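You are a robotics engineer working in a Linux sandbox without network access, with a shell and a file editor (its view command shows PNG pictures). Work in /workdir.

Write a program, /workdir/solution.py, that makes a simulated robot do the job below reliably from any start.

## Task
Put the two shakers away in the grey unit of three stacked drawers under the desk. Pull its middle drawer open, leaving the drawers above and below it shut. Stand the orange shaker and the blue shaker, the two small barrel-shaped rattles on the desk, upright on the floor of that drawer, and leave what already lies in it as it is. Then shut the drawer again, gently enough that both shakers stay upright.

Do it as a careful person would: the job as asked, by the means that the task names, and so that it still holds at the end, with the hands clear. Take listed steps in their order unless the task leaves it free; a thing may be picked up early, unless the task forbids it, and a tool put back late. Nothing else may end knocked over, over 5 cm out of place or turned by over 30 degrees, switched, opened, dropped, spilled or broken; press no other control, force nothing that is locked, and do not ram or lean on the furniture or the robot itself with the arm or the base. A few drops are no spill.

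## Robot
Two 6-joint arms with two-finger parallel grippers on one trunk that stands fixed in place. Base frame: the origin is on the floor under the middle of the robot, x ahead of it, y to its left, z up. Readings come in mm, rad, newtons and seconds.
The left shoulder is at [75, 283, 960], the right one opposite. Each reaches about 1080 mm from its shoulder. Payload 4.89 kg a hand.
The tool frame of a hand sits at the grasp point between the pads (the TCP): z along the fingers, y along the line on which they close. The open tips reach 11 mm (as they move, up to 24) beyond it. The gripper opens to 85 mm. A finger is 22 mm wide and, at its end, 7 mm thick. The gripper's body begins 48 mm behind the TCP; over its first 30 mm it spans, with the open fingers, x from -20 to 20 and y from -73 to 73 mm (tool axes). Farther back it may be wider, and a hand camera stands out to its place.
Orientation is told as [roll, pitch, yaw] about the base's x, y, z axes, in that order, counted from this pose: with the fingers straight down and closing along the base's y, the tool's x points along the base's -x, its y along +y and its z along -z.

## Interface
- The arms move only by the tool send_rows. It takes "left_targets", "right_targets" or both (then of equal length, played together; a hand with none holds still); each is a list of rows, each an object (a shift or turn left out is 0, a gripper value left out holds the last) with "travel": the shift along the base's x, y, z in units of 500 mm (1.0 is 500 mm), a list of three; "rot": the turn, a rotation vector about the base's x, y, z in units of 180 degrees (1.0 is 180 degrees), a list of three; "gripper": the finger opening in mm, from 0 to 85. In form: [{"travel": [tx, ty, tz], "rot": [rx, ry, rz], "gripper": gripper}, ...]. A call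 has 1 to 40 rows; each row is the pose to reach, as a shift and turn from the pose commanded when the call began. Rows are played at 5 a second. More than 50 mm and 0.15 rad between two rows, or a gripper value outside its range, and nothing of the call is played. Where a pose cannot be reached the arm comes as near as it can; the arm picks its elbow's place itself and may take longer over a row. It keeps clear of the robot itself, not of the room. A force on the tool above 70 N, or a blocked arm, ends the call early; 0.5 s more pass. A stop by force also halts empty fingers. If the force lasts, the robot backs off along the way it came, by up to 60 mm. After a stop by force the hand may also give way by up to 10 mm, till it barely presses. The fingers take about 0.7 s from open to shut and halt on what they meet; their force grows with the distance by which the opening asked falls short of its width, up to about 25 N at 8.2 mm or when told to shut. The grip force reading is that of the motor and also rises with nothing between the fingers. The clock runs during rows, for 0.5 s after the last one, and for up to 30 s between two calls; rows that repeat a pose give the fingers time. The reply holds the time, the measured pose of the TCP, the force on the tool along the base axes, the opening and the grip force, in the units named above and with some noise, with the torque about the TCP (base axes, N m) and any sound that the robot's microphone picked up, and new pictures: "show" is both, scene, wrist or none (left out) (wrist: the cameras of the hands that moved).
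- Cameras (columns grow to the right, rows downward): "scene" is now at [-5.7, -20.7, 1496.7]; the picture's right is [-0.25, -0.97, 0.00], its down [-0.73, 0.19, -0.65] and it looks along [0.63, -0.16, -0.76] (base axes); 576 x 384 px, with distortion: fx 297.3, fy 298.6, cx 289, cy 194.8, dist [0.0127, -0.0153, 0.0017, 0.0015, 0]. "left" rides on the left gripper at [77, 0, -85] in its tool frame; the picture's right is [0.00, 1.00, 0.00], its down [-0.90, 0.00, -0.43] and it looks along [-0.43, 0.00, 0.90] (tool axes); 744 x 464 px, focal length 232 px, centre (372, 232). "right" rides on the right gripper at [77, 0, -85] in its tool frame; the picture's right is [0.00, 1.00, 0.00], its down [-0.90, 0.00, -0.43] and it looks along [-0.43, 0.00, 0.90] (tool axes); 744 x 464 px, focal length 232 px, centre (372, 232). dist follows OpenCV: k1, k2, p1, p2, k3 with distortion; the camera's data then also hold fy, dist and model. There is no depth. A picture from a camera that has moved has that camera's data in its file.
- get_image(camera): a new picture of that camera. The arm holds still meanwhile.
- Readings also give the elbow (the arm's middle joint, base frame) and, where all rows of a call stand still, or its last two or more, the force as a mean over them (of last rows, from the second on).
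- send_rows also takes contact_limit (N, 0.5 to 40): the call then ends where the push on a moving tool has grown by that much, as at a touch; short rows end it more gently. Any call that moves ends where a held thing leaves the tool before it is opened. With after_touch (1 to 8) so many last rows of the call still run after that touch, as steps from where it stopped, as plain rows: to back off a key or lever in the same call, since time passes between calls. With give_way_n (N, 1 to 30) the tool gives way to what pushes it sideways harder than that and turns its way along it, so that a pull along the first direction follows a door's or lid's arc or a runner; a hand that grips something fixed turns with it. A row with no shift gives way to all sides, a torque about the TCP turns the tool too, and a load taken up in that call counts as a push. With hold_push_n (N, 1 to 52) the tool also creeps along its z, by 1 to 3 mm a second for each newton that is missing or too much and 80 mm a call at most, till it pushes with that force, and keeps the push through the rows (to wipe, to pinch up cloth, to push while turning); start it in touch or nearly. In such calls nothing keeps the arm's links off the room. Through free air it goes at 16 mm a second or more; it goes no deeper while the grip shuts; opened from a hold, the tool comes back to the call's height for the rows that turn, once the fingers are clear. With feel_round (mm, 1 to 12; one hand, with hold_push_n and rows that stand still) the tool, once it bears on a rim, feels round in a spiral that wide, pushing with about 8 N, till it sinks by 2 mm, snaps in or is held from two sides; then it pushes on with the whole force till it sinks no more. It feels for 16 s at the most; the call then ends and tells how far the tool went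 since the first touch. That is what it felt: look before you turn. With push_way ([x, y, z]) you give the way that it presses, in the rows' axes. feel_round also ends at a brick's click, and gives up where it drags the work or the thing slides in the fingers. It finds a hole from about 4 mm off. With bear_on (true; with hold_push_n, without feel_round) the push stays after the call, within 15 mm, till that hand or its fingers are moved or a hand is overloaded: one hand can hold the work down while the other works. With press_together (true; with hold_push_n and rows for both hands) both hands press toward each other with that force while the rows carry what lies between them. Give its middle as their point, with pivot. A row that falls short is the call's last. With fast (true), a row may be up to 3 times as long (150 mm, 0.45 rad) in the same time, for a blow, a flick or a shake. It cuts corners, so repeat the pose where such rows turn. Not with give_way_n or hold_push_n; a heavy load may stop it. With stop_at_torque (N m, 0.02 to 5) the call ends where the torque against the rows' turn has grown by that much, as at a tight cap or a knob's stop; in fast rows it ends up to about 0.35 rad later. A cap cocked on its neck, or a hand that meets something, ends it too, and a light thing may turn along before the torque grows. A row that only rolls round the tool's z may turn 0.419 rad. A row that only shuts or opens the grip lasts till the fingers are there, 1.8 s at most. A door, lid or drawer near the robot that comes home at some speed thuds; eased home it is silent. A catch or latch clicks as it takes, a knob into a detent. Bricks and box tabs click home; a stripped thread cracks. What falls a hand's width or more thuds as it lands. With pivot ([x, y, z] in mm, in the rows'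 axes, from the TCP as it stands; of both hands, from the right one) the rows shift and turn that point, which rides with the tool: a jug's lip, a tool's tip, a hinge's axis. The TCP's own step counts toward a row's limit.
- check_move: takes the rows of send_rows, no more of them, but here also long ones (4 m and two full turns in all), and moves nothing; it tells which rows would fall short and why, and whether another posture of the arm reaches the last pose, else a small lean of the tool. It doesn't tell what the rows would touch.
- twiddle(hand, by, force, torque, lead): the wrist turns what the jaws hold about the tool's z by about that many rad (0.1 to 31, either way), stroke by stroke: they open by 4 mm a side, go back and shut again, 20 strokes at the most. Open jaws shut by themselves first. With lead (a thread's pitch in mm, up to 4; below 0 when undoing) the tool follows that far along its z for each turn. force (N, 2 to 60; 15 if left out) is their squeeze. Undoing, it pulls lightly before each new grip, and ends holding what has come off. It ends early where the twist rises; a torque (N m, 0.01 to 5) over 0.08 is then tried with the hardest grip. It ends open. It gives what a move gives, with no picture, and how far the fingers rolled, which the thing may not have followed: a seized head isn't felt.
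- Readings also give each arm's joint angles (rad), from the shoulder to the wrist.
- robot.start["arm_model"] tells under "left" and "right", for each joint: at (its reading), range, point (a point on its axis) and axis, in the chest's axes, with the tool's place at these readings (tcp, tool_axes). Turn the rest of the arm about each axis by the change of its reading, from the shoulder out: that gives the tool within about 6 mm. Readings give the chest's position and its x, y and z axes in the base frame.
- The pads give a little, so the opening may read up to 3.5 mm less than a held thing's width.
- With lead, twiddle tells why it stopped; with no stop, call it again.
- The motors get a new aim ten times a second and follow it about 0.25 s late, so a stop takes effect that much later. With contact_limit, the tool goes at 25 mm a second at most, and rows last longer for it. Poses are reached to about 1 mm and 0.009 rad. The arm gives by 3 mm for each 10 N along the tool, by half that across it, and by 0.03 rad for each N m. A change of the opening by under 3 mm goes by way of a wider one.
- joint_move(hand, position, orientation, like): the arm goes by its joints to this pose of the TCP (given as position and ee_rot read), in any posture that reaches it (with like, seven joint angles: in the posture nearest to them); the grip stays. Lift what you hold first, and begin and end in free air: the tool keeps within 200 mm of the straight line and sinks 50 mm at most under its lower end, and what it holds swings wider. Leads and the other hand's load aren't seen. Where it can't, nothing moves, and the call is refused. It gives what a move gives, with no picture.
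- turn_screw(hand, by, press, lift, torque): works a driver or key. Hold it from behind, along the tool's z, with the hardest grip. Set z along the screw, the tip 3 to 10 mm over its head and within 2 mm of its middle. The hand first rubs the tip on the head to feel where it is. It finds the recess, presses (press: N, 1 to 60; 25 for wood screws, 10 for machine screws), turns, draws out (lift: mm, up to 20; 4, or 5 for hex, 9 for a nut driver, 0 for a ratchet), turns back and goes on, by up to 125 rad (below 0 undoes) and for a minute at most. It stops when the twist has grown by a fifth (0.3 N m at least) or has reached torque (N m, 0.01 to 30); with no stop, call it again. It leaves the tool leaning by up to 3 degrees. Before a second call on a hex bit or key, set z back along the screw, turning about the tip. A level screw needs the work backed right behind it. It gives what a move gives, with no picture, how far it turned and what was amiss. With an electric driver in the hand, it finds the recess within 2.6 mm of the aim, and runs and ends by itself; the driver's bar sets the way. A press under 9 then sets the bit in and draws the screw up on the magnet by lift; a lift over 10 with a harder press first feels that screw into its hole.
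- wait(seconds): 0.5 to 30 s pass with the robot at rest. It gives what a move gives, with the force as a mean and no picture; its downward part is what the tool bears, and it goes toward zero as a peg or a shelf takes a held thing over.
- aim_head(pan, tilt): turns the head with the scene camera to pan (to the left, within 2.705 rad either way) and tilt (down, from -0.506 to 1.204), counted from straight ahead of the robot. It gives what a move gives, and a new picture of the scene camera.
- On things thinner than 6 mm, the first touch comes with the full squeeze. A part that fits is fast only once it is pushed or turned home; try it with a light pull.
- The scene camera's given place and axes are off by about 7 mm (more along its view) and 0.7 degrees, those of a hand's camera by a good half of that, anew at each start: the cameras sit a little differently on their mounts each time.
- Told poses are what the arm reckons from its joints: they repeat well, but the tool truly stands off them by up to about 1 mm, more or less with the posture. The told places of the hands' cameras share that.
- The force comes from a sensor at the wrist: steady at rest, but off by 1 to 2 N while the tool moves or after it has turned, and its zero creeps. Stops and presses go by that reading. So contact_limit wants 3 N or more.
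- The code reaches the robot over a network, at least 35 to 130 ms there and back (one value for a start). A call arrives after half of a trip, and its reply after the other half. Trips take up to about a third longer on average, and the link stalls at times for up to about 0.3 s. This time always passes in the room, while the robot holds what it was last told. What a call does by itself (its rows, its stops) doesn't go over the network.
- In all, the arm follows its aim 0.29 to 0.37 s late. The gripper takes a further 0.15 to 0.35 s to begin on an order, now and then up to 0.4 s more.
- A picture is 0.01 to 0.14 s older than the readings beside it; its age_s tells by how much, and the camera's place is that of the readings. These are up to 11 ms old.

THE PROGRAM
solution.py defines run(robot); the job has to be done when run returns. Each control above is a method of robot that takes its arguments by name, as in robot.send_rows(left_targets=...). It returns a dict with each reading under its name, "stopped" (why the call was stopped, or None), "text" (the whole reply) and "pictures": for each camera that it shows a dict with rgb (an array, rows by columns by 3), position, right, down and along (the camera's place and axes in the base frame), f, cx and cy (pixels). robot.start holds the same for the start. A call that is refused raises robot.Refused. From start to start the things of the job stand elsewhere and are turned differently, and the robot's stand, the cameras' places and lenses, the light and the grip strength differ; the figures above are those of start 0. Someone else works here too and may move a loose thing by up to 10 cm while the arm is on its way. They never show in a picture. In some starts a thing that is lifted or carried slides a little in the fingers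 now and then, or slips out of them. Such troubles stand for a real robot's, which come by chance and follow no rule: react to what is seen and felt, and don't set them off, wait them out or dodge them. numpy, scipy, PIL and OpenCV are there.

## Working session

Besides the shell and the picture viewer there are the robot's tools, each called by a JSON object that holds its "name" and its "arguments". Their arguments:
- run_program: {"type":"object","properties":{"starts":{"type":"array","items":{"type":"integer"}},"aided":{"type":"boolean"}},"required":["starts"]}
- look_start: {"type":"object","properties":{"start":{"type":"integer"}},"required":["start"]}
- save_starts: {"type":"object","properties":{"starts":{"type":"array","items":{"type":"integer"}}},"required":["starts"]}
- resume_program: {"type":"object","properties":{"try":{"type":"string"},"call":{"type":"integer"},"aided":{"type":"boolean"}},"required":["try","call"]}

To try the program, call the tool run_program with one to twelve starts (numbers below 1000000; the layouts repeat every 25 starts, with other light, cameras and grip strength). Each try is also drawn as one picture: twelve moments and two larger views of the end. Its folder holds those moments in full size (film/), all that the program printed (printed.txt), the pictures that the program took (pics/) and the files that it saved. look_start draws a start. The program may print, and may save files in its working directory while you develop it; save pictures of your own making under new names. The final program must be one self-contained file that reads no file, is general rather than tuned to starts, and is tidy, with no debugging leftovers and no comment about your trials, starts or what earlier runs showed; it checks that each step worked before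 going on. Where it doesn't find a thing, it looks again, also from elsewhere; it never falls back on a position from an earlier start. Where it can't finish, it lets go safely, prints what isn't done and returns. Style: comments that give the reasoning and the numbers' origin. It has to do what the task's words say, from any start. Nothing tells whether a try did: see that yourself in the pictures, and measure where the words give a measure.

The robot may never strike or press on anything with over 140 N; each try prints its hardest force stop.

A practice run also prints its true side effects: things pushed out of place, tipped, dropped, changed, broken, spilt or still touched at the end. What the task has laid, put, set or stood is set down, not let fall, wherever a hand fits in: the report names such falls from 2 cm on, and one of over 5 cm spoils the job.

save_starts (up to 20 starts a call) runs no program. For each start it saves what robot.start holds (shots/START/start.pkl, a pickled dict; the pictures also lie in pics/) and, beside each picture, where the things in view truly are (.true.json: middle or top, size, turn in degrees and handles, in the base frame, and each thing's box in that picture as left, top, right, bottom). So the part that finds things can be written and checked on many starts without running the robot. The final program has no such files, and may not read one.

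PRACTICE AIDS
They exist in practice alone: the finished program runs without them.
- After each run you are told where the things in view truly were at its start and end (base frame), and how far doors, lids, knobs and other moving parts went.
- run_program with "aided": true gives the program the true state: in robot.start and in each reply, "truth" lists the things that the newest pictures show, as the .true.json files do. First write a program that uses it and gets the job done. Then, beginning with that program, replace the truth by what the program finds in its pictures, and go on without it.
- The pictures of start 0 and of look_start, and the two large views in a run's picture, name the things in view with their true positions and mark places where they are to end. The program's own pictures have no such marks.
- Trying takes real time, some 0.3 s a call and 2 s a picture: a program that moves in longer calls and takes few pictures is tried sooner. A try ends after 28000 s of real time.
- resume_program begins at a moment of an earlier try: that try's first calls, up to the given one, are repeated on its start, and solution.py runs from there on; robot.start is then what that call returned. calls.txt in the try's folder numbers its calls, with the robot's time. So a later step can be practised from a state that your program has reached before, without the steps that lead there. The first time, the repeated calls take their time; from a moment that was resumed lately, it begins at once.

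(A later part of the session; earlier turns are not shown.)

```bash
cd /workdir/dev; cat src/c_move.py src/d_view.py
```

```text
# ---------------------------------------------------------------- moving

def other_hand(hand):
    return "right" if hand == "left" else "left"


def rest_joints(hand):
    """High beside its own shoulder, out of the other arm's way and the head camera's view."""
    side = HANDS[hand]
    return joints_for(hand, np.array([430.0, 470.0 * side, 1080.0]), turned(UP, 0.3 * side) @ FINGERS_DOWN)


def straight(start, end, spacing=5.0):
    """Closely spaced poses from one (position, axes) to another."""
    turn = Rotation.from_matrix(end[1] @ start[1].T).as_rotvec()
    count = 2 + int(max(np.linalg.norm(end[0] - start[0]), 300 * np.linalg.norm(turn)) / spacing)
    t = np.linspace(0, 1, count)[:, None]
    return start[0] + t * (end[0] - start[0]), Rotation.from_rotvec(t * turn).as_matrix() @ start[1]


def joint_line(a, b, spacing=0.02):
    return np.linspace(a, b, 2 + int(np.abs(b - a).max() / spacing))


class Driver:
    """The robot with its latest readings, and moves that keep clear of the room."""

    def __init__(self, robot):
        self.robot, self.now, self.room = robot, dict(robot.start), None
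        self.random = np.random.default_rng(0)
        self.shifts = {hand: [] for hand in HANDS}
        for hand in HANDS:
            self.view_of(hand, robot.start["pictures"][hand])

    def call(self, control, **arguments):
        reply = getattr(self.robot, control)(**arguments)
        self.now.update(reply)
        return reply

    def view_of(self, hand, picture):
        """The first pictures that show the fingers wide open also serve to place that camera."""
        if self.opening(hand) > 84 and len(self.shifts[hand]) < 5:
            contrast, shift = camera_shift(View(picture), *self.pose(hand))
            if contrast > 0.65:
                self.shifts[hand].append(shift)
        return View(picture, np.median(self.shifts[hand] or np.zeros((1, 3)), 0))

    def look(self, hand):
        return self.view_of(hand, self.call("get_image", camera=hand)["pictures"][hand])

    def pose(self, hand):
        turn = Rotation.from_euler("xyz", self.now[hand + "_ee_rot"]).as_matrix()
        return np.array(self.now[hand + "_position"], float), turn @ FINGERS_DOWN

    def joints(self, hand):
        # The readings list seven angles; the third stands for a joint that this arm lacks.
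        return np.delete(np.array(self.now[hand + "_joint angles"], float), 2)

    def opening(self, hand):
        return self.now[hand + "_width"]

    def force(self, hand):
        return np.array(self.now[hand + "_contact_force"], float)

    def gaps(self, hand, q, opening, other_q, skip=None):
        """The arm's least clearance for each row of joint angles, with the other arm at other_q."""
        balls = [np.concatenate(column) for column in zip(*arm_balls(other_hand(hand), other_q, 85.0))]
        return np.concatenate([self.room.gap(hand, some, opening, balls, skip)
                               for some in np.array_split(q, 1 + len(q) // 500)])

    def ease(self, hand, q, opening=85.0, skip=None):
        """How comfortable joint angles are while the other arm rests: 1 is ample, 0 a limit or a touch."""
        ease = joint_ease(q)
        inside = ease > 0
        if inside.any():
            gaps = self.gaps(hand, q[inside], opening, rest_joints(other_hand(hand)), skip)
            ease[inside] = np.minimum(ease[inside], gaps / GOOD_GAP)
        return ease

    def set_opening(self, hand, opening):
        return self.call("send_rows", **{hand + "_targets": [{"gripper": float(opening)}]})

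    def follow(self, hand, path, step=40.0, **options):
        """Play closely spaced poses at about step mm a row. Returns why it stopped, or None."""
        positions, axes = path
        shifts = np.linalg.norm(np.diff(positions, axis=0), axis=1)
        turns = Rotation.from_matrix(axes[1:] @ np.swapaxes(axes[:-1], 1, 2)).magnitude()
        # A turn counts as the wrist's swing, so 45 mm a row stay under the limits of 50 mm and 0.15 rad.
        rows_used = np.r_[0, np.cumsum(np.maximum(shifts, 330 * turns) / step + 1e-9)]
        # Speed up and slow down over two rows, so that nothing held or carried is jolted.
        speeds = np.ones(int(rows_used[-1]) + 3)
        speeds[[1, -2]], speeds[[0, -1]] = 0.7, 0.3
        marks = np.minimum(np.cumsum(speeds) / speeds.sum() * rows_used[-1], rows_used[-1])
        places = np.stack([np.interp(marks, rows_used, c) for c in positions.T], 1)
        frames = Slerp(rows_used, Rotation.from_matrix(axes))(marks).as_matrix()
        for some in np.array_split(np.arange(len(marks)), 1 + (len(marks) - 1) // 40):
            position, frame = self.pose(hand)
            rows = [{"travel": ((places[i] - position) / 500).tolist(),
                     "rot": (Rotation.from_matrix(frames[i] @ frame.T).as_rotvec() / np.pi).tolist()}
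                    for i in some]
            stopped = self.call("send_rows", **{hand + "_targets": rows}, **options)["stopped"]
            if stopped:
                return stopped
        return None

    def move_to(self, hand, position, axes=None, **options):
        start = self.pose(hand)
        return self.follow(hand, straight(start, (position, start[1] if axes is None else axes)), **options)

    def move_by(self, hand, shift, **options):
        return self.move_to(hand, self.pose(hand)[0] + shift, **options)

    def withdraw(self, hand, skip):
        """Take the hand up and away from the shaker named skip, by a straight way that is clear."""
        position, axes = self.pose(hand)
        rise = 150 if position[2] < UNIT_TOP else 70

        def worst(shift):
            q = joints_for(hand, *straight((position, axes), (position + shift, axes), 10))
            return min(0.2, self.ease(hand, q[1:], self.opening(hand), skip).min())

        self.move_by(hand, max([rise * UP, 70 * UP, -100 * axes[:, 2]], key=worst), step=25)

    def route(self, hand, goal):
        """(joint angles, clearances) from here to the goal, by way of other postures where needed."""
        def gaps(q):
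            return self.gaps(hand, q, self.opening(hand), self.joints(other_hand(hand)))

        ends = np.array([self.joints(hand), goal])
        tight, (positions, axes) = gaps(ends), tool_pose(hand, ends)
        # The way out of a tight place is mostly a shift of the hand: up, or up and aside.
        shifts = np.vstack([lattice([0], [0], [80, 160, 260]),
                            lattice([0, 80, 160], [-250, -120, 120, 250], [30, 80, 160]) @ self.room.axes.T])
        exits = joints_for(hand, positions + shifts[:, None], axes).reshape(-1, 6)
        for wanted in (40, 28, 18, 18, 10, 10):
            nodes = ends[0] + (goal - ends[0]) * self.random.uniform(0, 1, (400, 1))
            nodes += self.random.normal(0, 1, nodes.shape) * self.random.uniform(0.1, 0.6, (400, 1))
            nodes = np.vstack([exits[gaps(exits) > min(wanted, *tight) - 3], nodes[gaps(nodes) > wanted][:70]])
            nodes = np.vstack([ends, nodes[joint_ease(nodes) > 0.5]])
            # The joints near the shoulder sweep most, so their turns cost most.
            lengths = cdist(*[nodes * [3, 3, 2.5, 1.2, 1, 0.5]] * 2) + 0.05
            checked = set()
            for _ in range(300):
                before = dijkstra(lengths, indices=1, return_predecessors=True)[1]
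                stops = [0]
                while stops[-1] > 1 or stops == [0]:
                    stops.append(before[stops[-1]])
                if stops[-1] != 1:
                    break
                for a, b in sorted(set(zip(stops, stops[1:])) - checked):
                    line = joint_line(nodes[a], nodes[b], 0.025)
                    # Close to a tight start or goal, no more room is asked than there is.
                    need = (tight - 3 + 50 * np.abs(line[:, None] - ends).max(-1)).min(1)
                    if (gaps(line) < np.minimum(need, wanted)).any():
                        lengths[a, b] = lengths[b, a] = np.inf
                        break
                    checked.add((a, b))
                else:
                    note('route', wanted, tight, len(stops), len(checked))
                    way = np.vstack([joint_line(nodes[a], nodes[b]) for a, b in zip(stops, stops[1:])])
                    return way, gaps(way)
        raise Failed(f"no clear way for the {hand} arm")

    def travel(self, hand, goal, opening=85.0):
        """Take the empty hand through free air to these joint angles, and to this opening."""
        if self.opening(hand) > opening + 3:
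            self.set_opening(hand, opening)
        tries = 0
        # A move that nothing hinders ends within 2 mm and 0.02 rad.
        while (np.linalg.norm(self.pose(hand)[0] - tool_pose(hand, goal)[0]) > 4
               or np.abs(goal - self.joints(hand)).max() > 0.05):
            tries += 1
            if tries > 2:
                raise Failed(f"the {hand} arm does not get where it is sent")
            way, gaps = self.route(hand, goal)
            # The arm lags and so cuts corners, by less than a row's length: slower where it is tight.
            self.follow(hand, tool_pose(hand, way), np.clip(gaps[1:], 10, 40))
        if self.opening(hand) < opening - 3:
            self.set_opening(hand, opening)

# ---------------------------------------------------------------- pictures

# The hand camera's place and its axes (right, down, along, as columns) in the tool frame.
CAMERA_AT = np.array([77.0, 0.0, -85.0])
CAMERA_AXES = np.array([[0.0, 1.0, 0.0], [-0.902, 0.0, -0.431], [-0.431, 0.0, 0.902]]).T
FINGER_ROW = 268        # the fingers show in a hand camera's picture from this row down


def climb(score, start, steps, rounds):
    """(score, parameters) at the nearest peak: a grid search that halves its steps."""
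    offsets = lattice(*[[0, -1, 1]] * len(steps)) * steps
    best = np.array(start, float)
    for _ in range(rounds):
        for _ in range(6):
            scores = score(best + offsets)
            step = offsets[np.argmax(scores)]
            best += step
            if not step.any():
                break
        offsets = offsets / 2
    return scores.max(), best


class View:
    """A picture with its camera's geometry; shift corrects its place, in the camera's axes."""

    def __init__(self, picture, shift=(0.0, 0.0, 0.0)):
        self.axes = np.array([picture["right"], picture["down"], picture["along"]], float).T
        self.position = np.array(picture["position"], float) + self.axes @ shift
        self.focal = np.array([picture["f"], picture.get("fy", picture["f"])])
        self.centre = np.array([picture["cx"], picture["cy"]])
        self.dist = picture.get("dist")
        # In logarithms a change of light adds the same everywhere; the 8 tames dark grain.
        self.log = np.log(cv2.GaussianBlur(picture["rgb"].astype(np.float32), (0, 0), 0.7) + 8)
        self.light = self.log.mean(-1)

    def project(self, points):
        """Pixels (column, row) of points in the base frame; far outside for those behind."""
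        local = (points - self.position) @ self.axes
        xy = local[..., :2] / np.maximum(local[..., 2:], 1.0)
        if self.dist is not None:
            k1, k2, p1, p2, k3 = self.dist
            r = np.minimum(dot(xy, xy), 3.0)[..., None]
            xy = xy * (1 + r * (k1 + r * (k2 + r * k3)) + 2 * (xy @ [p2, p1])[..., None]) + r * [p2, p1]
        return np.where(local[..., 2:] > 1.0, xy * self.focal + self.centre, -1e4)

    def sample(self, image, points, outside=0.0):
        """The values of a one-channel image of this view where the points show."""
        pixels = self.project(points)
        return map_coordinates(image, [pixels[..., 1], pixels[..., 0]], order=1, cval=outside)

    def pixel_size(self, point):
        """The mm that one pixel spans at this point."""
        return max(50.0, (point - self.position) @ self.axes[:, 2]) / self.focal[0]


def camera_shift(view, position, axes):
    """(contrast, shift): how far a hand camera sits from its told place, in its own axes.

    Each fingertip shows the camera a pale flank of known size. Fitting the two flanks takes
    out the mount's error of several mm, which is most of the error near the fingers."""
    y, z = np.array([44.5, 50.0]), np.array([-26.0, 10.0])      # with the fingers wide open
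    along, across = np.linspace(*z, 10)[1:-1], np.linspace(*y, 5)[1:-1]
    edge = np.vstack([lattice([11], y[:1], along), lattice([11], y[1:], along),
                      lattice([11], across, z[:1]), lattice([11], across, z[1:])])
    inward = np.repeat([[0, 1, 0], [0, -1, 0], [0, 0, 1], [0, 0, -1]], [8, 8, 3, 3], 0)
    edge, inward = (np.vstack([a, a * [1, -1, 1]]) @ axes.T for a in (edge, inward))

    def contrast(shifts, reach):
        points = position + edge - (shifts @ view.axes.T)[:, None]
        step = view.sample(view.light, points + reach * inward) - view.sample(view.light, points - reach * inward)
        # The inner edge borders the dark pad. The others may border anything, even white.
        step = np.where(np.arange(len(edge)) % 22 < 8, step, 0.7 * np.abs(step))
        return np.clip(step, -0.3, 0.3).mean(1) / 0.3

    shifts = lattice(np.arange(-10.0, 11), np.arange(-10.0, 11), np.arange(-15.0, 16, 1.5))
    start = shifts[np.argmax(contrast(shifts, 1.0))]
    return climb(lambda shifts: contrast(shifts, 0.7), start, [0.5, 0.5, 0.5], 2)


# ---------------------------------------------------------------- seeing the drawer unit

def bar_scores(view, poses, height, count):
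    """For rows of (x, y, yaw), up to 1: how well a bar there matches a bright streak."""
    middle = np.c_[poses[:, :2], np.full(len(poses), height)]
    along = np.c_[-np.sin(poses[:, 2]), np.cos(poses[:, 2]), np.zeros(len(poses))]
    across = unit(np.cross(along, middle - view.position))
    pixel, half = view.pixel_size(middle.mean(0)), BAR_LENGTH / 2

    def streak(lengths):
        points = middle[:, None] + lengths[:, None] * along[:, None]
        a, b, c, d = (view.sample(view.light, points + width * across[:, None], 6.0)
                      for width in (-1.8, 1.8, -BAR_RADIUS - 1.5 * pixel, BAR_RADIUS + 1.5 * pixel))
        # The polished bar's core is some 7 mm wide and at least half as bright again as the front.
        return np.clip((np.minimum((a + b) / 2, 5.6) - np.maximum(c, d)) / 0.5, 0, 1).mean(1)

    beyond = np.outer([-1, 1], half + pixel + np.array([0, 6, 12])).ravel()
    return streak(np.linspace(pixel - half, half - pixel, count)) - 0.3 * streak(beyond)


def find_unit(view, middle, reach, yaws):
    """(score, (x, y, yaw)) of three bars above each other, within reach of the point middle."""
    pixel = view.pixel_size(np.r_[middle[:2], BAR_HEIGHTS[1]])
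    # The yaws are only worth trying where all three heights show something thin and bright.
    size = 2 * int(2 + 2 * BAR_RADIUS / pixel) + 1
    thin = cv2.morphologyEx(view.light, cv2.MORPH_TOPHAT, np.ones((size, size), np.uint8))
    thin = cv2.dilate(thin, np.ones((3, 3), np.uint8))
    offsets = np.arange(-reach, reach, max(4.0, 1.4 * pixel))
    places = middle[:2] + lattice(offsets, offsets)
    hint = np.min([view.sample(thin, np.c_[places, np.full(len(places), z)]) for z in BAR_HEIGHTS], 0)
    places = places[np.argsort(-hint)[:800]]
    poses = np.c_[np.repeat(places, len(yaws), 0), np.tile(yaws, len(places))]

    def score(poses, count):
        each = np.array([bar_scores(view, poses, z, count) for z in BAR_HEIGHTS])
        return (each.mean(0) + each.min(0)) / 2

    starts = poses[np.argsort(-score(poses, 8))[:6]]
    return max((climb(lambda poses: score(poses, 30), start, [pixel, pixel, 0.03], 4) for start in starts),
               key=lambda found: found[0])


def find_bar(view, room, reach):
    """(score, u): how far the middle bar stands from where the room has it, seen from close."""
    shifts = np.arange(-reach, reach, 0.5)
    places = room.to_base([-room.pulled, 0, 0]) + np.outer(shifts, room.inward)
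    scores = bar_scores(view, np.c_[places[:, :2], np.full(len(shifts), room.yaw)], BAR_HEIGHTS[1], 30)
    # The peak is flat-topped, so its middle is surer than its highest point.
    weights = np.maximum(scores - 0.5 * scores.max(), 0) * (np.abs(shifts - shifts[np.argmax(scores)]) < 12)
    return scores.max(), (weights @ shifts) / (weights.sum() + 1e-9)
```

```bash
cd /workdir/dev; cat src/e_shaker.py
```

```text
# ---------------------------------------------------------------- seeing the shakers

BAND, BEVEL = 15.0, 5.0     # half the height of the dark band; the radius of the rounded ends
# On which side of the axis each point of a shaker's outline lies.
OUTLINE_SIDES = np.r_[np.repeat([-1, 1], 6), np.tile(np.sign(np.arange(-3, 4)), 3), np.repeat([1, -1], 7)]


def tint(view, name):
    """How much more orange, or more blue, each pixel is than grey is in the room's warm light.

    Grey things lie near 0 (they get warmer with shade), a shaker at 0.3 to 0.8. Orange is
    told by green against blue, because the reddish floor has little of that."""
    red, green, blue = np.moveaxis(view.log, -1, 0)
    if name == "orange":
        return green - blue + 0.08 * view.light - 0.6
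    return blue - red - 0.15 * view.light + 1.16


def outlines(eye, centres, axes):
    """Where shakers' coloured parts end as seen from eye: points, outward normals, lengths."""
    towards = eye - centres
    axes = axes * np.where(dot(towards, axes) < 0, -1, 1)[:, None]       # towards the eye's end
    aside = towards - axes * dot(towards, axes)[:, None] + 1e-6
    limb = np.arccos(np.minimum(SHAKER_RADIUS / np.linalg.norm(aside, axis=1, keepdims=True), 0.999))
    # Both flanks, both borders of the band, the far end's near arc and the near end's far arc.
    counts, end = [12, 7, 7, 7, 14], SHAKER_HEIGHT / 2 - BEVEL
    angle = np.hstack([limb * np.repeat([-1, 1], 6), limb * np.tile(np.linspace(-0.8, 0.8, 7), 3),
                       limb + (2 * np.pi - 2 * limb) * np.linspace(0.04, 0.96, 14)])[..., None]
    height = np.r_[np.tile([-33, -26, -19, 19, 26, 33], 2), np.repeat([BAND, -BAND, -end, end], counts[1:])]
    bevel, sign = np.repeat([[0, 0, 0, BEVEL, BEVEL], [1, 1, -1, 1, 1]], counts, 1)[..., None]
    axes, front = axes[:, None], unit(aside)[:, None]
    radial = np.cos(angle) * front + np.sin(angle) * np.cross(axes, front)
    points = centres[:, None] + height[:, None] * axes + (SHAKER_RADIUS - bevel) * radial
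    pieces = np.cross(axes, radial) * SHAKER_RADIUS * np.repeat(
        np.hstack([limb, 2 * limb / 7, (np.pi - limb) / 7]), [12, 21, 14], 1)[..., None]
    pieces[:, :12] = 7 * axes * np.repeat([-1, 1], 6)[:, None]
    rays = eye - points
    seen = sign * np.cross(pieces, rays) / dot(rays, rays)[..., None]
    return points + bevel * unit(seen), unit(seen), np.linalg.norm(seen, axis=-1)


def fit_shaker(views, name, pose_of, starts, steps):
    """(score, Shaker) that best fits the views; the score is 1 where all of the outline shows.

    pose_of turns rows of parameters into (middles, axes); starts are rows worth trying."""
    shades = [tint(view, name) for view in views]
    centres, axes = pose_of(starts)
    pixel = views[0].pixel_size(centres.mean(0))

    def match(rows, reach):
        shown, whole = 0, 0
        for view, shade in zip(views, shades):
            points, normals, lengths = outlines(view.position, *pose_of(rows))
            inner = view.sample(shade, points - reach * normals)
            step = np.clip(inner - view.sample(shade, points + reach * normals, 9.0), -0.1, 0.4) / 0.4
            shown, whole = shown + step * np.clip(inner / 0.2, 0, 1) * lengths, whole + lengths.sum(1)
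        return shown, whole

    def merit(rows, reach):
        # Seen end-on, half a shaker passes for a whole one: so more outline counts for more.
        shown, whole = match(rows, reach)
        return shown.sum(1) / whole ** 0.3

    hint = np.max([views[0].sample(shades[0], centres + h * axes) for h in (-30, 30)], 0)
    starts = starts[hint >= min(0.12, hint.max())]
    merits = np.concatenate([merit(rows, 5.0) for rows in np.array_split(starts, 1 + len(starts) // 2000)])
    found = []
    for _ in range(4):
        rows = starts[np.argmax(merits)]
        merits[(np.abs(starts - rows) < 2.5 * np.array(steps)).all(1)] = -1
        # A wide reach across the outline draws the fit in; a narrow one makes it exact.
        for reach, scale in ((max(3.0, 1.2 * pixel), 0.5), (max(1.0, 1.2 * pixel), 0.15)):
            rows = climb(lambda rows: merit(rows, reach), rows, scale * np.array(steps), 2)[1]
        found.append(rows)
    # The corner of a brown packet matches one flank and one end: so the worse side counts.
    shown, whole = match(np.array(found), max(2.0, 1.5 * pixel))
    scores = (shown.sum(1) - np.abs(shown @ OUTLINE_SIDES)) / whole
    best = np.argmax(scores * whole ** 0.7)
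    return scores[best], Shaker(*(a[best] for a in pose_of(np.array(found))))


def find_shaker(view, name, room, low, high, level):
    """(score, Shaker) standing or lying at this level, between the corners low and high (u, v)."""
    def standing(rows):
        centres = room.to_base(np.c_[rows, np.full(len(rows), level + SHAKER_HEIGHT / 2)])
        return centres, UP + 0 * centres

    def lying(rows):
        centres = room.to_base(np.c_[rows[:, :2], np.full(len(rows), level + SHAKER_RADIUS)])
        return centres, turned(UP, rows[:, 2])[..., 0]

    headings = np.arange(0, np.pi, np.pi / 12)
    fits = [fit_shaker([view], name, standing, lattice(*map(np.arange, low, high, [6.0, 6.0])), [6.0, 6.0]),
            fit_shaker([view], name, lying, lattice(*map(np.arange, low, high, [8.0, 8.0]), headings), [8.0, 8.0, 0.25])]
    # A lying shaker shows its flanks squarely and scores higher, and so do things that mimic it.
    fits[1] = (fits[1][0] - 0.12, fits[1][1])
    note('fit', name, *[(round(float(f[0]), 2), room.to_unit(f[1].centre).round().tolist()) for f in fits])
    return max(fits, key=lambda fit: fit[0])


def find_again(view, name, shaker):
    """(score, Shaker) close to where this one is, at the same height and slope."""
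    def shifted(rows):
        return shaker.centre + rows * [1, 1, 0], turned(UP, rows[:, 2]) @ shaker.axis

    return fit_shaker([view], name, shifted, lattice([-6.0, 0, 6], [-6.0, 0, 6], [0]), [4.0, 4.0, 0.1])


def find_resting(views, name, shaker):
    """How a shaker rests that the first view took for standing or lying on the level.

    It may be on top of something, up to 24 mm high, which only several views can tell."""
    ray = views[0].position - shaker.centre
    shifts = np.array([ray / ray[2], [1, 0, 0], [0, 1, 0]])
    across = unit(np.cross(shaker.axis, ray))
    slopes = np.array([across, np.cross(shaker.axis, across)])

    def free(rows):
        return shaker.centre + rows[:, :3] @ shifts, unit(shaker.axis + rows[:, 3:] @ slopes)

    starts = lattice(np.arange(0.0, 31, 6), [-6, 0, 6], [-6, 0, 6], [-0.15, 0, 0.15], np.arange(-0.6, 0.7, 0.15))
    found = fit_shaker(views, name, free, starts, [6.0, 6.0, 6.0, 0.15, 0.15])[1]
    note('resting', found.centre - shaker.centre, found.axis @ shaker.axis, found.axis[2])
    # Within the cameras' error of the level, the level is the better guess.
    return found if found.centre[2] > shaker.centre[2] + 5 else find_again(views[-1], name, shaker)[1]


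def find_slide(view, name, position):
    """(score, mm) by which an upright shaker has slid down from its grip at position."""
    def sunk(rows):
        return position - (GRIP_RISE + rows) * UP, UP + 0 * rows

    score, shaker = fit_shaker([view], name, sunk, lattice(np.arange(-12.0, 60, 4)), [4.0])
    return score, position[2] - GRIP_RISE - shaker.centre[2]


def label_sense(view, shaker):
    """Above 0 where the label says that the shaker's axis points to its cap, below 0 if not.

    The two ends are alike. But the label's upper word is some 6 mm longer at each end than
    its lower one, and this returns by how many mm the line nearer the axis' head is longer."""
    towards = view.position - shaker.centre
    front = unit(towards - (towards @ shaker.axis) * shaker.axis)
    heights, around = np.arange(-22.0, 23), turned(shaker.axis, np.arange(-22, 23) / SHAKER_RADIUS) @ front
    light = view.sample(view.light, shaker.centre + heights[:, None, None] * shaker.axis + SHAKER_RADIUS * around)
    # Print is bright and short along the axis, unlike the gloss and the coloured parts.
    ink = cv2.morphologyEx(light, cv2.MORPH_TOPHAT, np.ones((13, 1), np.uint8)) > 0.3
    ink = cv2.morphologyEx(ink.astype(np.uint8), cv2.MORPH_CLOSE, np.ones((1, 4), np.uint8))
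    return float(np.subtract(*(ink[np.abs(heights - line) <= 2].any(0).sum() for line in (7, -7))))


# ---------------------------------------------------------------- seeing what is free

def map_floor(view, room):
    """Enter into the room's map which parts of the drawer's floor this view shows free or taken.

    The white cable and plug differ from the pale floor only by their thin dark outlines, which
    are darker than both their sides, as the edge of a shadow is not."""
    cells = room.floor_corner() + CELL * lattice(*map(np.arange, room.free.shape))
    points = room.to_base(np.c_[cells, np.full(len(cells), DRAWER_FLOOR)])
    pixels = view.project(points)
    shown = ((pixels > 2) & (pixels < [view.light.shape[1] - 3, FINGER_ROW])).all(1) & (cells[:, 0] < FRONT)
    rays = unit(points - view.position)
    for shaker in room.shakers.values():
        for centre in shaker.balls()[0]:
            shown &= np.linalg.norm(np.cross(rays, centre - view.position), axis=1) > SHAKER_RADIUS + 12
    if not shown.any():
        return
    pale = np.median(view.sample(view.light, points[shown]))
    creases = cv2.morphologyEx(view.light, cv2.MORPH_BLACKHAT, np.ones((5, 5), np.uint8))
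    # Grain reaches 0.03 and an outline 0.1 or more; no shadow is three times darker than the floor.
    taken = (creases > 0.055) | (view.light < pale - 1.1) | (tint(view, "orange") > 0.25)
    taken = cv2.dilate(taken.astype(np.float32), np.ones((2, 2), np.uint8))
    room.free.flat[shown] = view.sample(taken, points[shown]) < 0.5
```

```bash
cd /workdir/dev; cat src/f_plan.py
```

```text
# ---------------------------------------------------------------- choosing poses

BAR_OPENING = 34.0      # 11 mm of play on each side of the bar, and the tips still miss the front
BAR_DEPTH = 6.0         # the bar lies this far beyond the TCP: mid-pad when the fingers are shut
GRIP_RISE = 10.0        # above a shaker's middle: its cap then stays 13 mm from the palm
HOVER = 100.0           # from here the tips clear a shaker's cap, and it is in mid-picture
LOW_RISE = 20.0         # a carried shaker's foot clears a pen, and has not far to fall
HIGH_RISE = 120.0       # its foot passes 30 mm over the other's cap
RELEASE_OPENING = 66.0  # 12 mm of play on each side of a shaker that has been set down
NARROW_OPENING = 56.0   # 7 mm of play, for a fallen one that may be near a wall
GATE = 35.0             # the u at which a shaker leaves the desk: it can still be stood there


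def viewpoint(driver, points, eyes):
    """(number of the eye, hand, joints) that best shows the points to a hand camera, or None.

    Earlier eyes are preferred. The fingers fill the picture's bottom and leave the part from
    45 degrees above its middle to 9 below, so that part is aimed at the points."""
    best = None
    rolls = np.radians(np.arange(0, 360, 15))
    for rank, eye in enumerate(eyes):
        along = unit(points.mean(0) - eye)
        right = turned(along, rolls) @ unit(np.cross(along, UP + 0.2 * driver.room.inward))
        camera = np.stack([right, np.cross(along, right), along + 0 * right], -1)
        camera = camera @ turned([1, 0, 0], np.radians(-17))
        x, y, z = np.moveaxis((points - eye) @ camera, -1, 0)
        missed = ((np.abs(x) > 1.5 * z) | (y < -0.95 * z) | (y > 0.14 * z)).mean(1)
        axes = camera @ CAMERA_AXES.T
        for hand in HANDS:
            other = other_hand(hand)
            q = joints_for(hand, eye - axes @ CAMERA_AT, axes)
            ease = driver.ease(hand, q)
            travel = np.abs(q - driver.joints(hand)).max(1) + np.abs(rest_joints(other) - driver.joints(other)).max()
            cost = np.where(ease > 0.8, 0.3 * rank + 6 * missed - np.minimum(ease, 2.0) + 0.2 * travel, np.inf)
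            i = np.argmin(cost)
            if cost[i] < (best[0] if best else np.inf):
                best = (cost[i], (rank, hand, q[i]))


def bar_grip(driver):
    """The best way to hold the shut drawer's bar: (hand, position, axes, length of the pull).

    The fingers close across the bar, slanting down because the shoulders are far above it.
    Tilt and swing are searched, since the hand must fit under the desk at the start of the
    pull and clear the robot's own column at its end."""
    room = driver.room
    tilt, swing, flip, offset = (a.ravel()[:, None] for a in np.meshgrid(
        np.radians(np.arange(32, 66, 4)), np.radians(np.arange(-30, 31, 10)), [1, -1], [-30, 0, 30]))
    ahead = np.sin(tilt) * room.inward - np.cos(tilt) * UP
    axes = tool_axes(ahead * np.cos(swing) + room.leftward * np.sin(swing),
                     flip * (np.cos(tilt) * room.inward + np.sin(tilt) * UP))
    grips = room.to_base([0, 0, BAR_HEIGHTS[1]]) + offset * room.leftward - BAR_DEPTH * axes[..., 2]
    best = (0.0, None)
    for hand in HANDS:
        def ease_at(shift):
            return driver.ease(hand, joints_for(hand, grips + shift, axes), BAR_OPENING, "bar")
        ease = np.minimum(ease_at(0), ease_at(-80 * axes[..., 2]))
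        # The runners end at 405 mm. The longer the pull, the more floor is open to the hand.
        for pull in (80, 160, 220, 270, 300, 330, 360, 385):
            ease = np.minimum(ease, ease_at(-pull * room.inward))
            leaving = np.minimum(ease, ease_at(-pull * room.inward - 45 * axes[..., 2]))
            merit = np.minimum(leaving, 1.2) + (pull - 385) / 200 - 0.2 * np.abs(swing[:, 0]) - np.abs(offset[:, 0]) / 600
            i = np.argmax(np.where(leaving > 0.3, merit, -9))
            if pull >= 270 and leaving[i] > 0.3 and (best[1] is None or merit[i] > best[0]):
                best = (merit[i], (hand, grips[i], axes[i], float(pull)))
    if best[1] is None:
        raise Failed("neither arm can pull the drawer far enough")
    note('bar grip', best[0], best[1][0], room.to_unit(best[1][1]), best[1][2][:, 2] @ room.axes, best[1][3])
    return best[1]


class Move:
    """How a hand takes a shaker: its opening on the way in, and its poses from there on."""

    def __init__(self, hand, opening, *legs):
        self.hand, self.opening = hand, opening
        self.positions, self.frames = (np.concatenate(column) for column in zip(*legs))

    def part(self, first, last):
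        """The poses between two indices, in either direction."""
        indices = np.linspace(first, last, abs(last - first) + 1).round().astype(int)
        return self.positions[indices], self.frames[indices]

    def is_smooth(self):
        q = joints_for(self.hand, self.positions, self.frames)
        return np.abs(np.diff(q, axis=0)).max() < 0.6 and joint_ease(q).min() > 0.2

    def ease(self, driver, name):
        q = joints_for(self.hand, self.positions[::2], self.frames[::2])
        return driver.ease(self.hand, q, 2 * SHAKER_RADIUS, name)


def resting_places(room, level, name, headings=None, deepest=DESK_EDGE - 55):
    """(cost, middles, axes) of free places for a shaker: standing, or lying at these headings.

    deepest limits u in the drawer: a hand that comes from above must get past the desk's edge."""
    if level == DESK_TOP:
        middle = room.to_unit(room.shakers[name].centre)[1]
        places = lattice(np.arange(30.0, 240, 30), middle + np.arange(-150, 151, 30))
    else:
        low = room.floor_corner()
        places = lattice(np.arange(low[0], deepest, 14), np.arange(low[1], -low[1], 14))
    axes = UP[None] if headings is None else turned(UP, headings)[..., 0]
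    height = level + (SHAKER_HEIGHT / 2 if headings is None else SHAKER_RADIUS)
    middles = np.repeat(room.to_base(np.c_[places, np.full(len(places), height)]), len(axes), 0)
    axes = np.tile(axes, (len(places), 1))
    # A lying one also needs room for its ends, and for a finger on each side.
    reaches = [0 * axes, 26 * axes, -26 * axes, 14 * np.cross(UP, axes), 14 * np.cross(axes, UP)]
    play = room.clearance(middles + np.array(reaches), level, name).min(0) - SHAKER_RADIUS
    order = np.argsort(-play)[:np.count_nonzero(play > (10 if headings is None else 4))]
    return -np.minimum(play[order], 40) / 25, middles[order], axes[order]


def spread(places, spacing, count):
    """The first so many of these (cost, middles, axes) that keep this far from each other."""
    ends = np.c_[places[1], SHAKER_HEIGHT * places[2]]
    left, kept = np.arange(len(ends)), []
    while len(left) and len(kept) < count:
        kept.append(left[0])
        left = left[np.linalg.norm(ends[left] - ends[left[0]], axis=1) > spacing]
    return [column[kept] for column in places]


# ---------------------------------------------------------------- from the desk to the drawer

def carry_path(room, start, end, turn, lane, rise, early):
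    """Poses from start (position, axes) up by rise, across and down to the position end.

    The hand turns about the vertical only, so what it holds stays upright; if early, it has
    done so before it leaves the desk. A shaker that slips must land where it can be taken
    again: it goes low over the desk, and leaves that straight above the drawer."""
    a, b = room.to_unit(start[0]), room.to_unit(end)
    height, gate = a[2] + rise, min(a[0], GATE)
    door = np.clip(a[1], *np.clip([b[1] - 40, b[1] + 40], -90, 90))
    detour = [] if lane is None else [[lane, a[1], height], [lane, door, height]]
    corners = np.array([a, [a[0], a[1], height], *detour, [gate, door, height],
                        [max(b[0], -130), door, height], b + 190 * UP, b])
    along = np.r_[0, np.cumsum(np.linalg.norm(np.diff(corners, axis=0), axis=1) + 1e-3)]
    # The turn is a fourth coordinate, with 100 mm for a radian.
    corners = np.c_[corners, np.interp(along, along[[1, -4 if early else -2]], [0, 100 * turn])]
    points = np.vstack([np.linspace(p, q, 2 + int(np.linalg.norm(q - p) / 12)) for p, q in zip(corners, corners[1:])])
    return room.to_base(points[:, :3]), turned(UP, points[:, 3] / 100) @ start[1]


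def set_downs(driver, hand, name, axes, spots):
    """(cost, position, turn) for standing a shaker, held with these axes, on one of the spots."""
    costs, middles = spots
    turns = np.radians(np.arange(-180, 180, 15))
    ease = np.full((len(middles), len(turns)), 1.3)
    for rise in (0, 100, 200):
        i, j = np.nonzero(ease > 0.4)
        q = joints_for(hand, middles[i] + (GRIP_RISE + rise) * UP, turned(UP, turns[j]) @ axes)
        ease[i, j] = np.minimum(ease[i, j], driver.ease(hand, q, RELEASE_OPENING, name))
    return [(costs[i] - ease[i, j], middles[i] + GRIP_RISE * UP, turns[j]) for i, j in zip(*np.nonzero(ease > 0.4))]


def best_carry(driver, hand, name, start, choices):
    """(cost, Move) of the best of the set-downs to which the whole way is clear, or None."""
    room = driver.room
    ranked = sorted(((cost + 0.15 * abs(whole), position, whole) for cost, position, turn in choices
                     for whole in (turn, turn - np.copysign(2 * np.pi, turn))), key=lambda choice: choice[0])
    # Low and direct, or low round the other shaker along a lane (a value of u), or else over it.
    routes = [(0.0, None, LOW_RISE), (0.1, 130, LOW_RISE), (0.1, 50, LOW_RISE), (0.15, 210, LOW_RISE),
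              (0.3, 10, LOW_RISE), (1.5, None, HIGH_RISE)]
    ways = sorted(((extra + late, lane, rise, not late) for extra, lane, rise in routes for late in (0.0, 0.4)),
                  key=lambda way: way[0])
    others = np.array([c for n, s in room.shakers.items() if n != name for c in s.balls()[0]]).reshape(-1, 1, 3)
    best, effort = None, 0
    for cost, position, turn in ranked:
        if effort > 500 or (best and cost > best[0]):
            break
        for extra, *way in ways:
            if best and cost + extra > best[0]:
                break
            move, effort = Move(hand, 85.0, carry_path(room, start, position, turn, *way)), effort + 1
            apart = np.abs(move.positions - GRIP_RISE * UP - others)
            brushes = (np.hypot(apart[..., 0], apart[..., 1]) < 2 * SHAKER_RADIUS + 15) & (apart[..., 2] < 80)
            if brushes.any() or not move.is_smooth():
                continue
            ease, effort = move.ease(driver, name).min(), effort + 15
            total = cost + extra + max(0.0, 1.0 - ease)
            if ease > 0.35 and (best is None or total < best[0]):
                best = (total, move)
    return best


def standing_grips(driver, name):
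    """(cost, hand, axes, slant) for taking a shaker that stands on the desk, best first.

    The fingers always close level, so that the pads keep it upright. The hand comes from
    straight above where it can, and slants only as far as the reach demands."""
    position = driver.room.shakers[name].centre + GRIP_RISE * UP
    slant, yaw = np.radians(lattice([0, 12, 24, 32, 40, 48, 56, 66, -12, -24, -32, -40], np.arange(0, 360, 15))).T
    axes = turned(UP, yaw) @ turned([0, 1, 0], slant) @ FINGERS_DOWN
    stops = position - np.multiply.outer([0, HOVER / 2, HOVER], axes[..., 2])
    choices = []
    for hand in HANDS:
        q = joints_for(hand, stops, axes)
        ease = driver.ease(hand, q, 85.0, name).min(0)
        ease[np.ptp(q[..., 5], axis=0) > 1] = -1
        cost = 1.5 * np.abs(slant) - np.minimum(ease, 1.3) + 0.1 * np.abs(q[2, :, 5])
        # Fingers that close along the desk's edge keep off the things behind the shaker.
        cost += 0.3 * np.abs(axes[..., 1] @ driver.room.inward)
        choices += [(cost[i], hand, axes[i], slant[i]) for i in np.flatnonzero(ease > 0.4)]
    return sorted(choices, key=lambda choice: choice[0])


def plan_transfer(driver, name):
    """The best Move that takes an upright shaker from the desk into the drawer, or None."""
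    spots = [column[:80] for column in resting_places(driver.room, DRAWER_FLOOR, name)[:2]]
    position = driver.room.shakers[name].centre + GRIP_RISE * UP
    best, known, tried = None, {}, Counter()
    for cost, hand, axes, slant in standing_grips(driver, name):
        if not len(spots[0]) or (best and cost + spots[0][0] - 1.3 > best[0]):
            break
        tried[hand, slant] += 1
        if tried[hand, slant] > 3:
            continue
        # Grips of one slant differ by a turn about the vertical, so they share their set-downs.
        if (hand, slant) not in known:
            known[hand, slant] = axes, set_downs(driver, hand, name, axes, spots)
        first, choices = known[hand, slant]
        ahead = Rotation.from_matrix(axes @ first.T).as_rotvec()[2]
        choices = [(c, p, (turn - ahead + np.pi) % (2 * np.pi) - np.pi) for c, p, turn in choices]
        carry = best_carry(driver, hand, name, (position, axes), choices)
        if carry and (best is None or cost + carry[0] < best[0]):
            best = (cost + carry[0], carry[1])
            note('transfer', name, hand, np.degrees(slant).round(), round(cost, 2), round(carry[0], 2), driver.room.to_unit(carry[1].positions[-1]))


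# ---------------------------------------------------------------- righting a fallen shaker

def shaker_grips():
    """Rows of (lean, flip, slide, rise) that tell how a hand may hold a shaker across its barrel.

    The hand is on one side of the barrel and leans from there towards the cap; flip puts the
    camera before or behind. The TCP is slide mm towards the cap and rise mm towards that side."""
    grips = lattice(np.radians([-54, -46, -38, -30, -15, 0, 15, 30, 38, 46, 54, 70, 90]), [1, -1],
                    [-22, -11, 0, 11, 22], [0, 7, 15])
    lean, _, slide, rise = grips.T
    # The palm is 48 mm behind the TCP, and the fingertips, on a shaker, 22 mm beyond it.
    rim = SHAKER_HEIGHT / 2 * np.abs(np.sin(lean)) - slide * np.sin(lean) + (SHAKER_RADIUS - rise) * np.cos(lean)
    return grips[(rim < 41) & (rise <= 16 * np.cos(lean)) & ((rise > 0) == (lean < 1.0))]


def hold_poses(middles, axes, sides, grips):
    """The TCP's poses for shakers (rows) that are held from these sides with these grips (columns)."""
    lean, flip, slide, rise = grips.T[..., None]
    middles, axes, sides = middles[:, None], axes[:, None], sides[:, None]
    return (middles + slide * axes + rise * sides,
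            tool_axes(-np.cos(lean) * sides - np.sin(lean) * axes, flip * np.cross(sides, axes)))


def hold_costs(driver, hand, name, poses, least, rises):
    """What it costs to reach these poses and leave them again; infinite with less ease than least."""
    room, (positions, frames) = driver.room, poses
    level = room.shakers[name].level
    # The fingertips' corners, open and shut on a shaker: the fingers grow longer as they shut.
    corners = np.vstack([lattice([-11, 11], [-half, half], [reach]) for half, reach in ((35, 20), (28, 22.5))])
    tips = positions[..., None, :] + corners @ np.swapaxes(frames, -1, -2)
    ease = np.where(room.tip_gap(tips).min(-1) > 2.5, 1.0, -1.0)
    for back, rise in [(0, 0), (HOVER, 0), (HOVER / 2, 0)] + [(0, rise) for rise in rises]:
        live = ease > least
        q = joints_for(hand, positions[live] - back * frames[live][..., 2] + rise * UP, frames[live])
        ease[live] = np.minimum(ease[live], driver.ease(hand, q, NARROW_OPENING, name))
    # Low fingertips may come down on what lies about, which is 8 to 24 mm high.
    crowded = (room.clearance(tips, level, name) < 3) * np.clip((level + 24 - tips[..., 2]) / 20, 0, 1)
    return np.where(ease > least, 1.0 - ease + crowded.max(-1), np.inf)


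def turning_move(driver, hand, name, start, end):
    """A Move between two poses by way of the least height at which the shaker can turn, or None."""
    shaker = driver.room.shakers[name]
    held = (shaker.balls()[0] - start[0]) @ start[1]
    for height in shaker.level + np.array([80, 110, 150, 210]):
        for way in (UP, -start[1][:, 2]):
            a = (start[0] + way * (height - start[0][2]) / way[2], start[1])
            b = (np.r_[end[0][:2], height], end[1])
            # The tool turns as it would if the joints did so evenly, which keeps them in range.
            frames = tool_pose(hand, joint_line(joints_for(hand, *a), joints_for(hand, *b), 0.04))[1]
            across = np.linspace(a[0], b[0], len(frames)), frames
            move = Move(hand, NARROW_OPENING, straight(start, a, 10), across, straight(b, end, 10))
            if (driver.room.held_gap(across[0][:, None] + held @ np.swapaxes(frames, 1, 2), name) > 2
                    and move.is_smooth() and move.ease(driver, name).min() > 0.1):
                return move
    return None


def plan_righting(driver, name):
    """The first Move of the cheapest chain that stands a shaker upright on a free place, or None.

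    Only a hand that leans far over the cap can stand a lying shaker between the drawer's walls.
    Where there is no room for that, the shaker is first laid somewhere better."""
    room, random = driver.room, driver.random
    shaker, grips = room.shakers[name], shaker_grips()
    around = turned(UP, np.radians(np.arange(0, 360, 20)))[..., 0]
    sides = around if shaker.stands else turned(shaker.axis, np.radians([0, 12, -12, 23, -23])) @ UP
    sides = unit(sides - np.outer(sides @ shaker.axis, shaker.axis))
    starts = hold_poses(shaker.centre + 0 * sides, shaker.axis + 0 * sides, sides, grips)
    # Chance breaks ties, so that a grip which has failed is not simply tried again.
    taking = {hand: hold_costs(driver, hand, name, starts, 0.12, ()) + random.uniform(0, 0.2, len(grips))
              + 0.03 * grips[:, 3] + 0.01 * np.abs(grips[:, 2]) for hand in HANDS}
    spots = spread(resting_places(room, shaker.level, name, None, -10), 35, 18)
    beds = spread(resting_places(room, shaker.level, name, np.radians(np.arange(0, 360, 15)), -10), 45, 160)
    costs, middles, axes = (np.concatenate([np.repeat(a, len(around), 0), b]) for a, b in zip(spots, beds))
    if not len(spots[0]) or np.isinf(list(taking.values())).all():
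        return None
    lying = axes[:, 2] < 0.5
    ends = hold_poses(middles, axes, np.vstack([np.tile(around, (len(spots[0]), 1)), UP + 0 * beds[1]]), grips)
    putting = {hand: hold_costs(driver, hand, name, ends, 0.3, (75, 150)) for hand in HANDS}
    # What is still to pay from each place: for a lying one a further move, counted as 2.
    onward = np.where(lying, np.inf, 0.3 * costs)
    for _ in range(2):
        via = [(cost + (cost + onward[:, None]).min(0)).min(1) for cost in putting.values()]
        onward = np.where(lying, 2 + 0.5 * (costs + 1.6) + np.min(via, 0), onward)
    choices = []
    for hand in HANDS:
        total = taking[hand].min(0) + putting[hand] + onward[:, None]
        # The two best places for each grip, so that one bad grip does not use up the tries.
        choices += [(total[i, j], hand, np.argmin(taking[hand][:, j]), i, j)
                    for j in range(len(grips)) for i in np.argsort(total[:, j])[:2] if total[i, j] < np.inf]
    for cost, hand, side, place, grip in sorted(choices)[:40]:
        move = turning_move(driver, hand, name, [a[side, grip] for a in starts], [a[place, grip] for a in ends])
        if move:
            note('right', name, hand, 'cost', round(cost, 2), 'side', side, 'grip', grips[grip] * [57.3, 1, 1, 1], 'to', room.to_unit(middles[place]), axes[place] @ room.axes, 'top', move.positions[:, 2].max())
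            return move
    note('no righting', len(choices), len(spots[0]), len(beds[0]))
    return None


def nudge_strokes(room, name):
    """The way from a lying shaker towards open floor, and the fingertips' stroke that moves it.

    It is rolled that way, but first slid lengthwise if it would roll into something."""
    shaker = room.shakers[name]
    middle = room.to_base([100 if shaker.level == DESK_TOP else (room.floor_corner()[0] - 30) / 2, 0, 0])
    way = unit(np.cross(UP, shaker.axis))
    way *= np.sign(way @ (middle - shaker.centre))
    along = np.cross(way, UP)

    def free(lengthwise, sideways):
        points = shaker.centre + lattice(lengthwise, sideways) @ [along, way]
        return room.clearance(points, shaker.level, name).min() > 5

    for shift in sorted(np.arange(-140, 141, 20), key=abs):
        track = np.sign(shift) * np.arange(50, abs(shift) + 50, 8)
        if free(shift + np.arange(-42, 43, 7), np.arange(28, 80, 7)) and (not shift or free(track, [0, 10])):
            return way, np.clip(shift, -60, 60) * along if shift else 36 * way
    return way, 36 * way


def plan_nudge(driver, name):
    """A Move that drags a lying shaker to where it can be gripped, under the shut tips, or None.

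    The hand closes along the barrel, so it turns its thin side to a wall, and it leans towards
    the open floor, so it reaches under the top drawer."""
    room, shaker = driver.room, driver.room.shakers[name]
    way, stroke = nudge_strokes(room, name)
    rows = lattice(np.radians([0, 10, 20, 30, 40, 50, 58]), np.radians([0, 15, -15, 30, -30]), [1, -1],
                   [0, 15, -15, 28, -28], [-8, 4])
    # The tips' lower edge starts 8 mm behind the barrel's top, or beside a wall 4 mm before it.
    # A stroke of 36 mm rolls the barrel by half that, so it stays under the tips.
    rows = rows[(rows[:, 4] < 0) | (rows[:, 0] < 0.4)]
    lean, askew, flip, slide, offset = rows.T[..., None]
    axes = tool_axes(-np.cos(lean) * UP - np.sin(lean) * way - np.tan(askew) * shaker.axis, flip * shaker.axis)
    # Shut, the tips end 24 mm beyond the TCP and span 22 by 14 mm.
    corners = lattice([-11, 11], [-7, 7], [24]) @ np.swapaxes(axes, 1, 2)
    lowest = corners[np.arange(len(rows)), np.argmin(corners @ (UP - 0.01 * way), 1)]
    positions = shaker.centre + slide * shaker.axis + offset * way + (SHAKER_RADIUS - 1) * UP - lowest
    stops = positions + np.array([0 * positions, stroke + 0 * positions, -HOVER / 2 * axes[..., 2], -HOVER * axes[..., 2]])
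    free = room.tip_gap(positions[:, None] + corners).min(1) > 1.5
    best = (np.inf, None)
    for hand in HANDS:
        ease = driver.ease(hand, joints_for(hand, stops, axes), 0.0, name).min(0)
        cost = np.abs(rows) @ [0.4, 1.0, 0, 0.01, -0.03] - np.minimum(ease, 0.7) + driver.random.uniform(0, 0.1, len(rows))
        cost[~free | (ease < 0.2)] = np.inf
        i = np.argmin(cost)
        if cost[i] < best[0]:
            best = (cost[i], Move(hand, 0.0, straight((stops[0, i], axes[i]), (stops[1, i], axes[i]))))
            note('nudge', stroke @ room.axes, hand, rows[i] * [57.3, 57.3, 1, 1, 1], round(ease[i], 2))
    return best[1]
```

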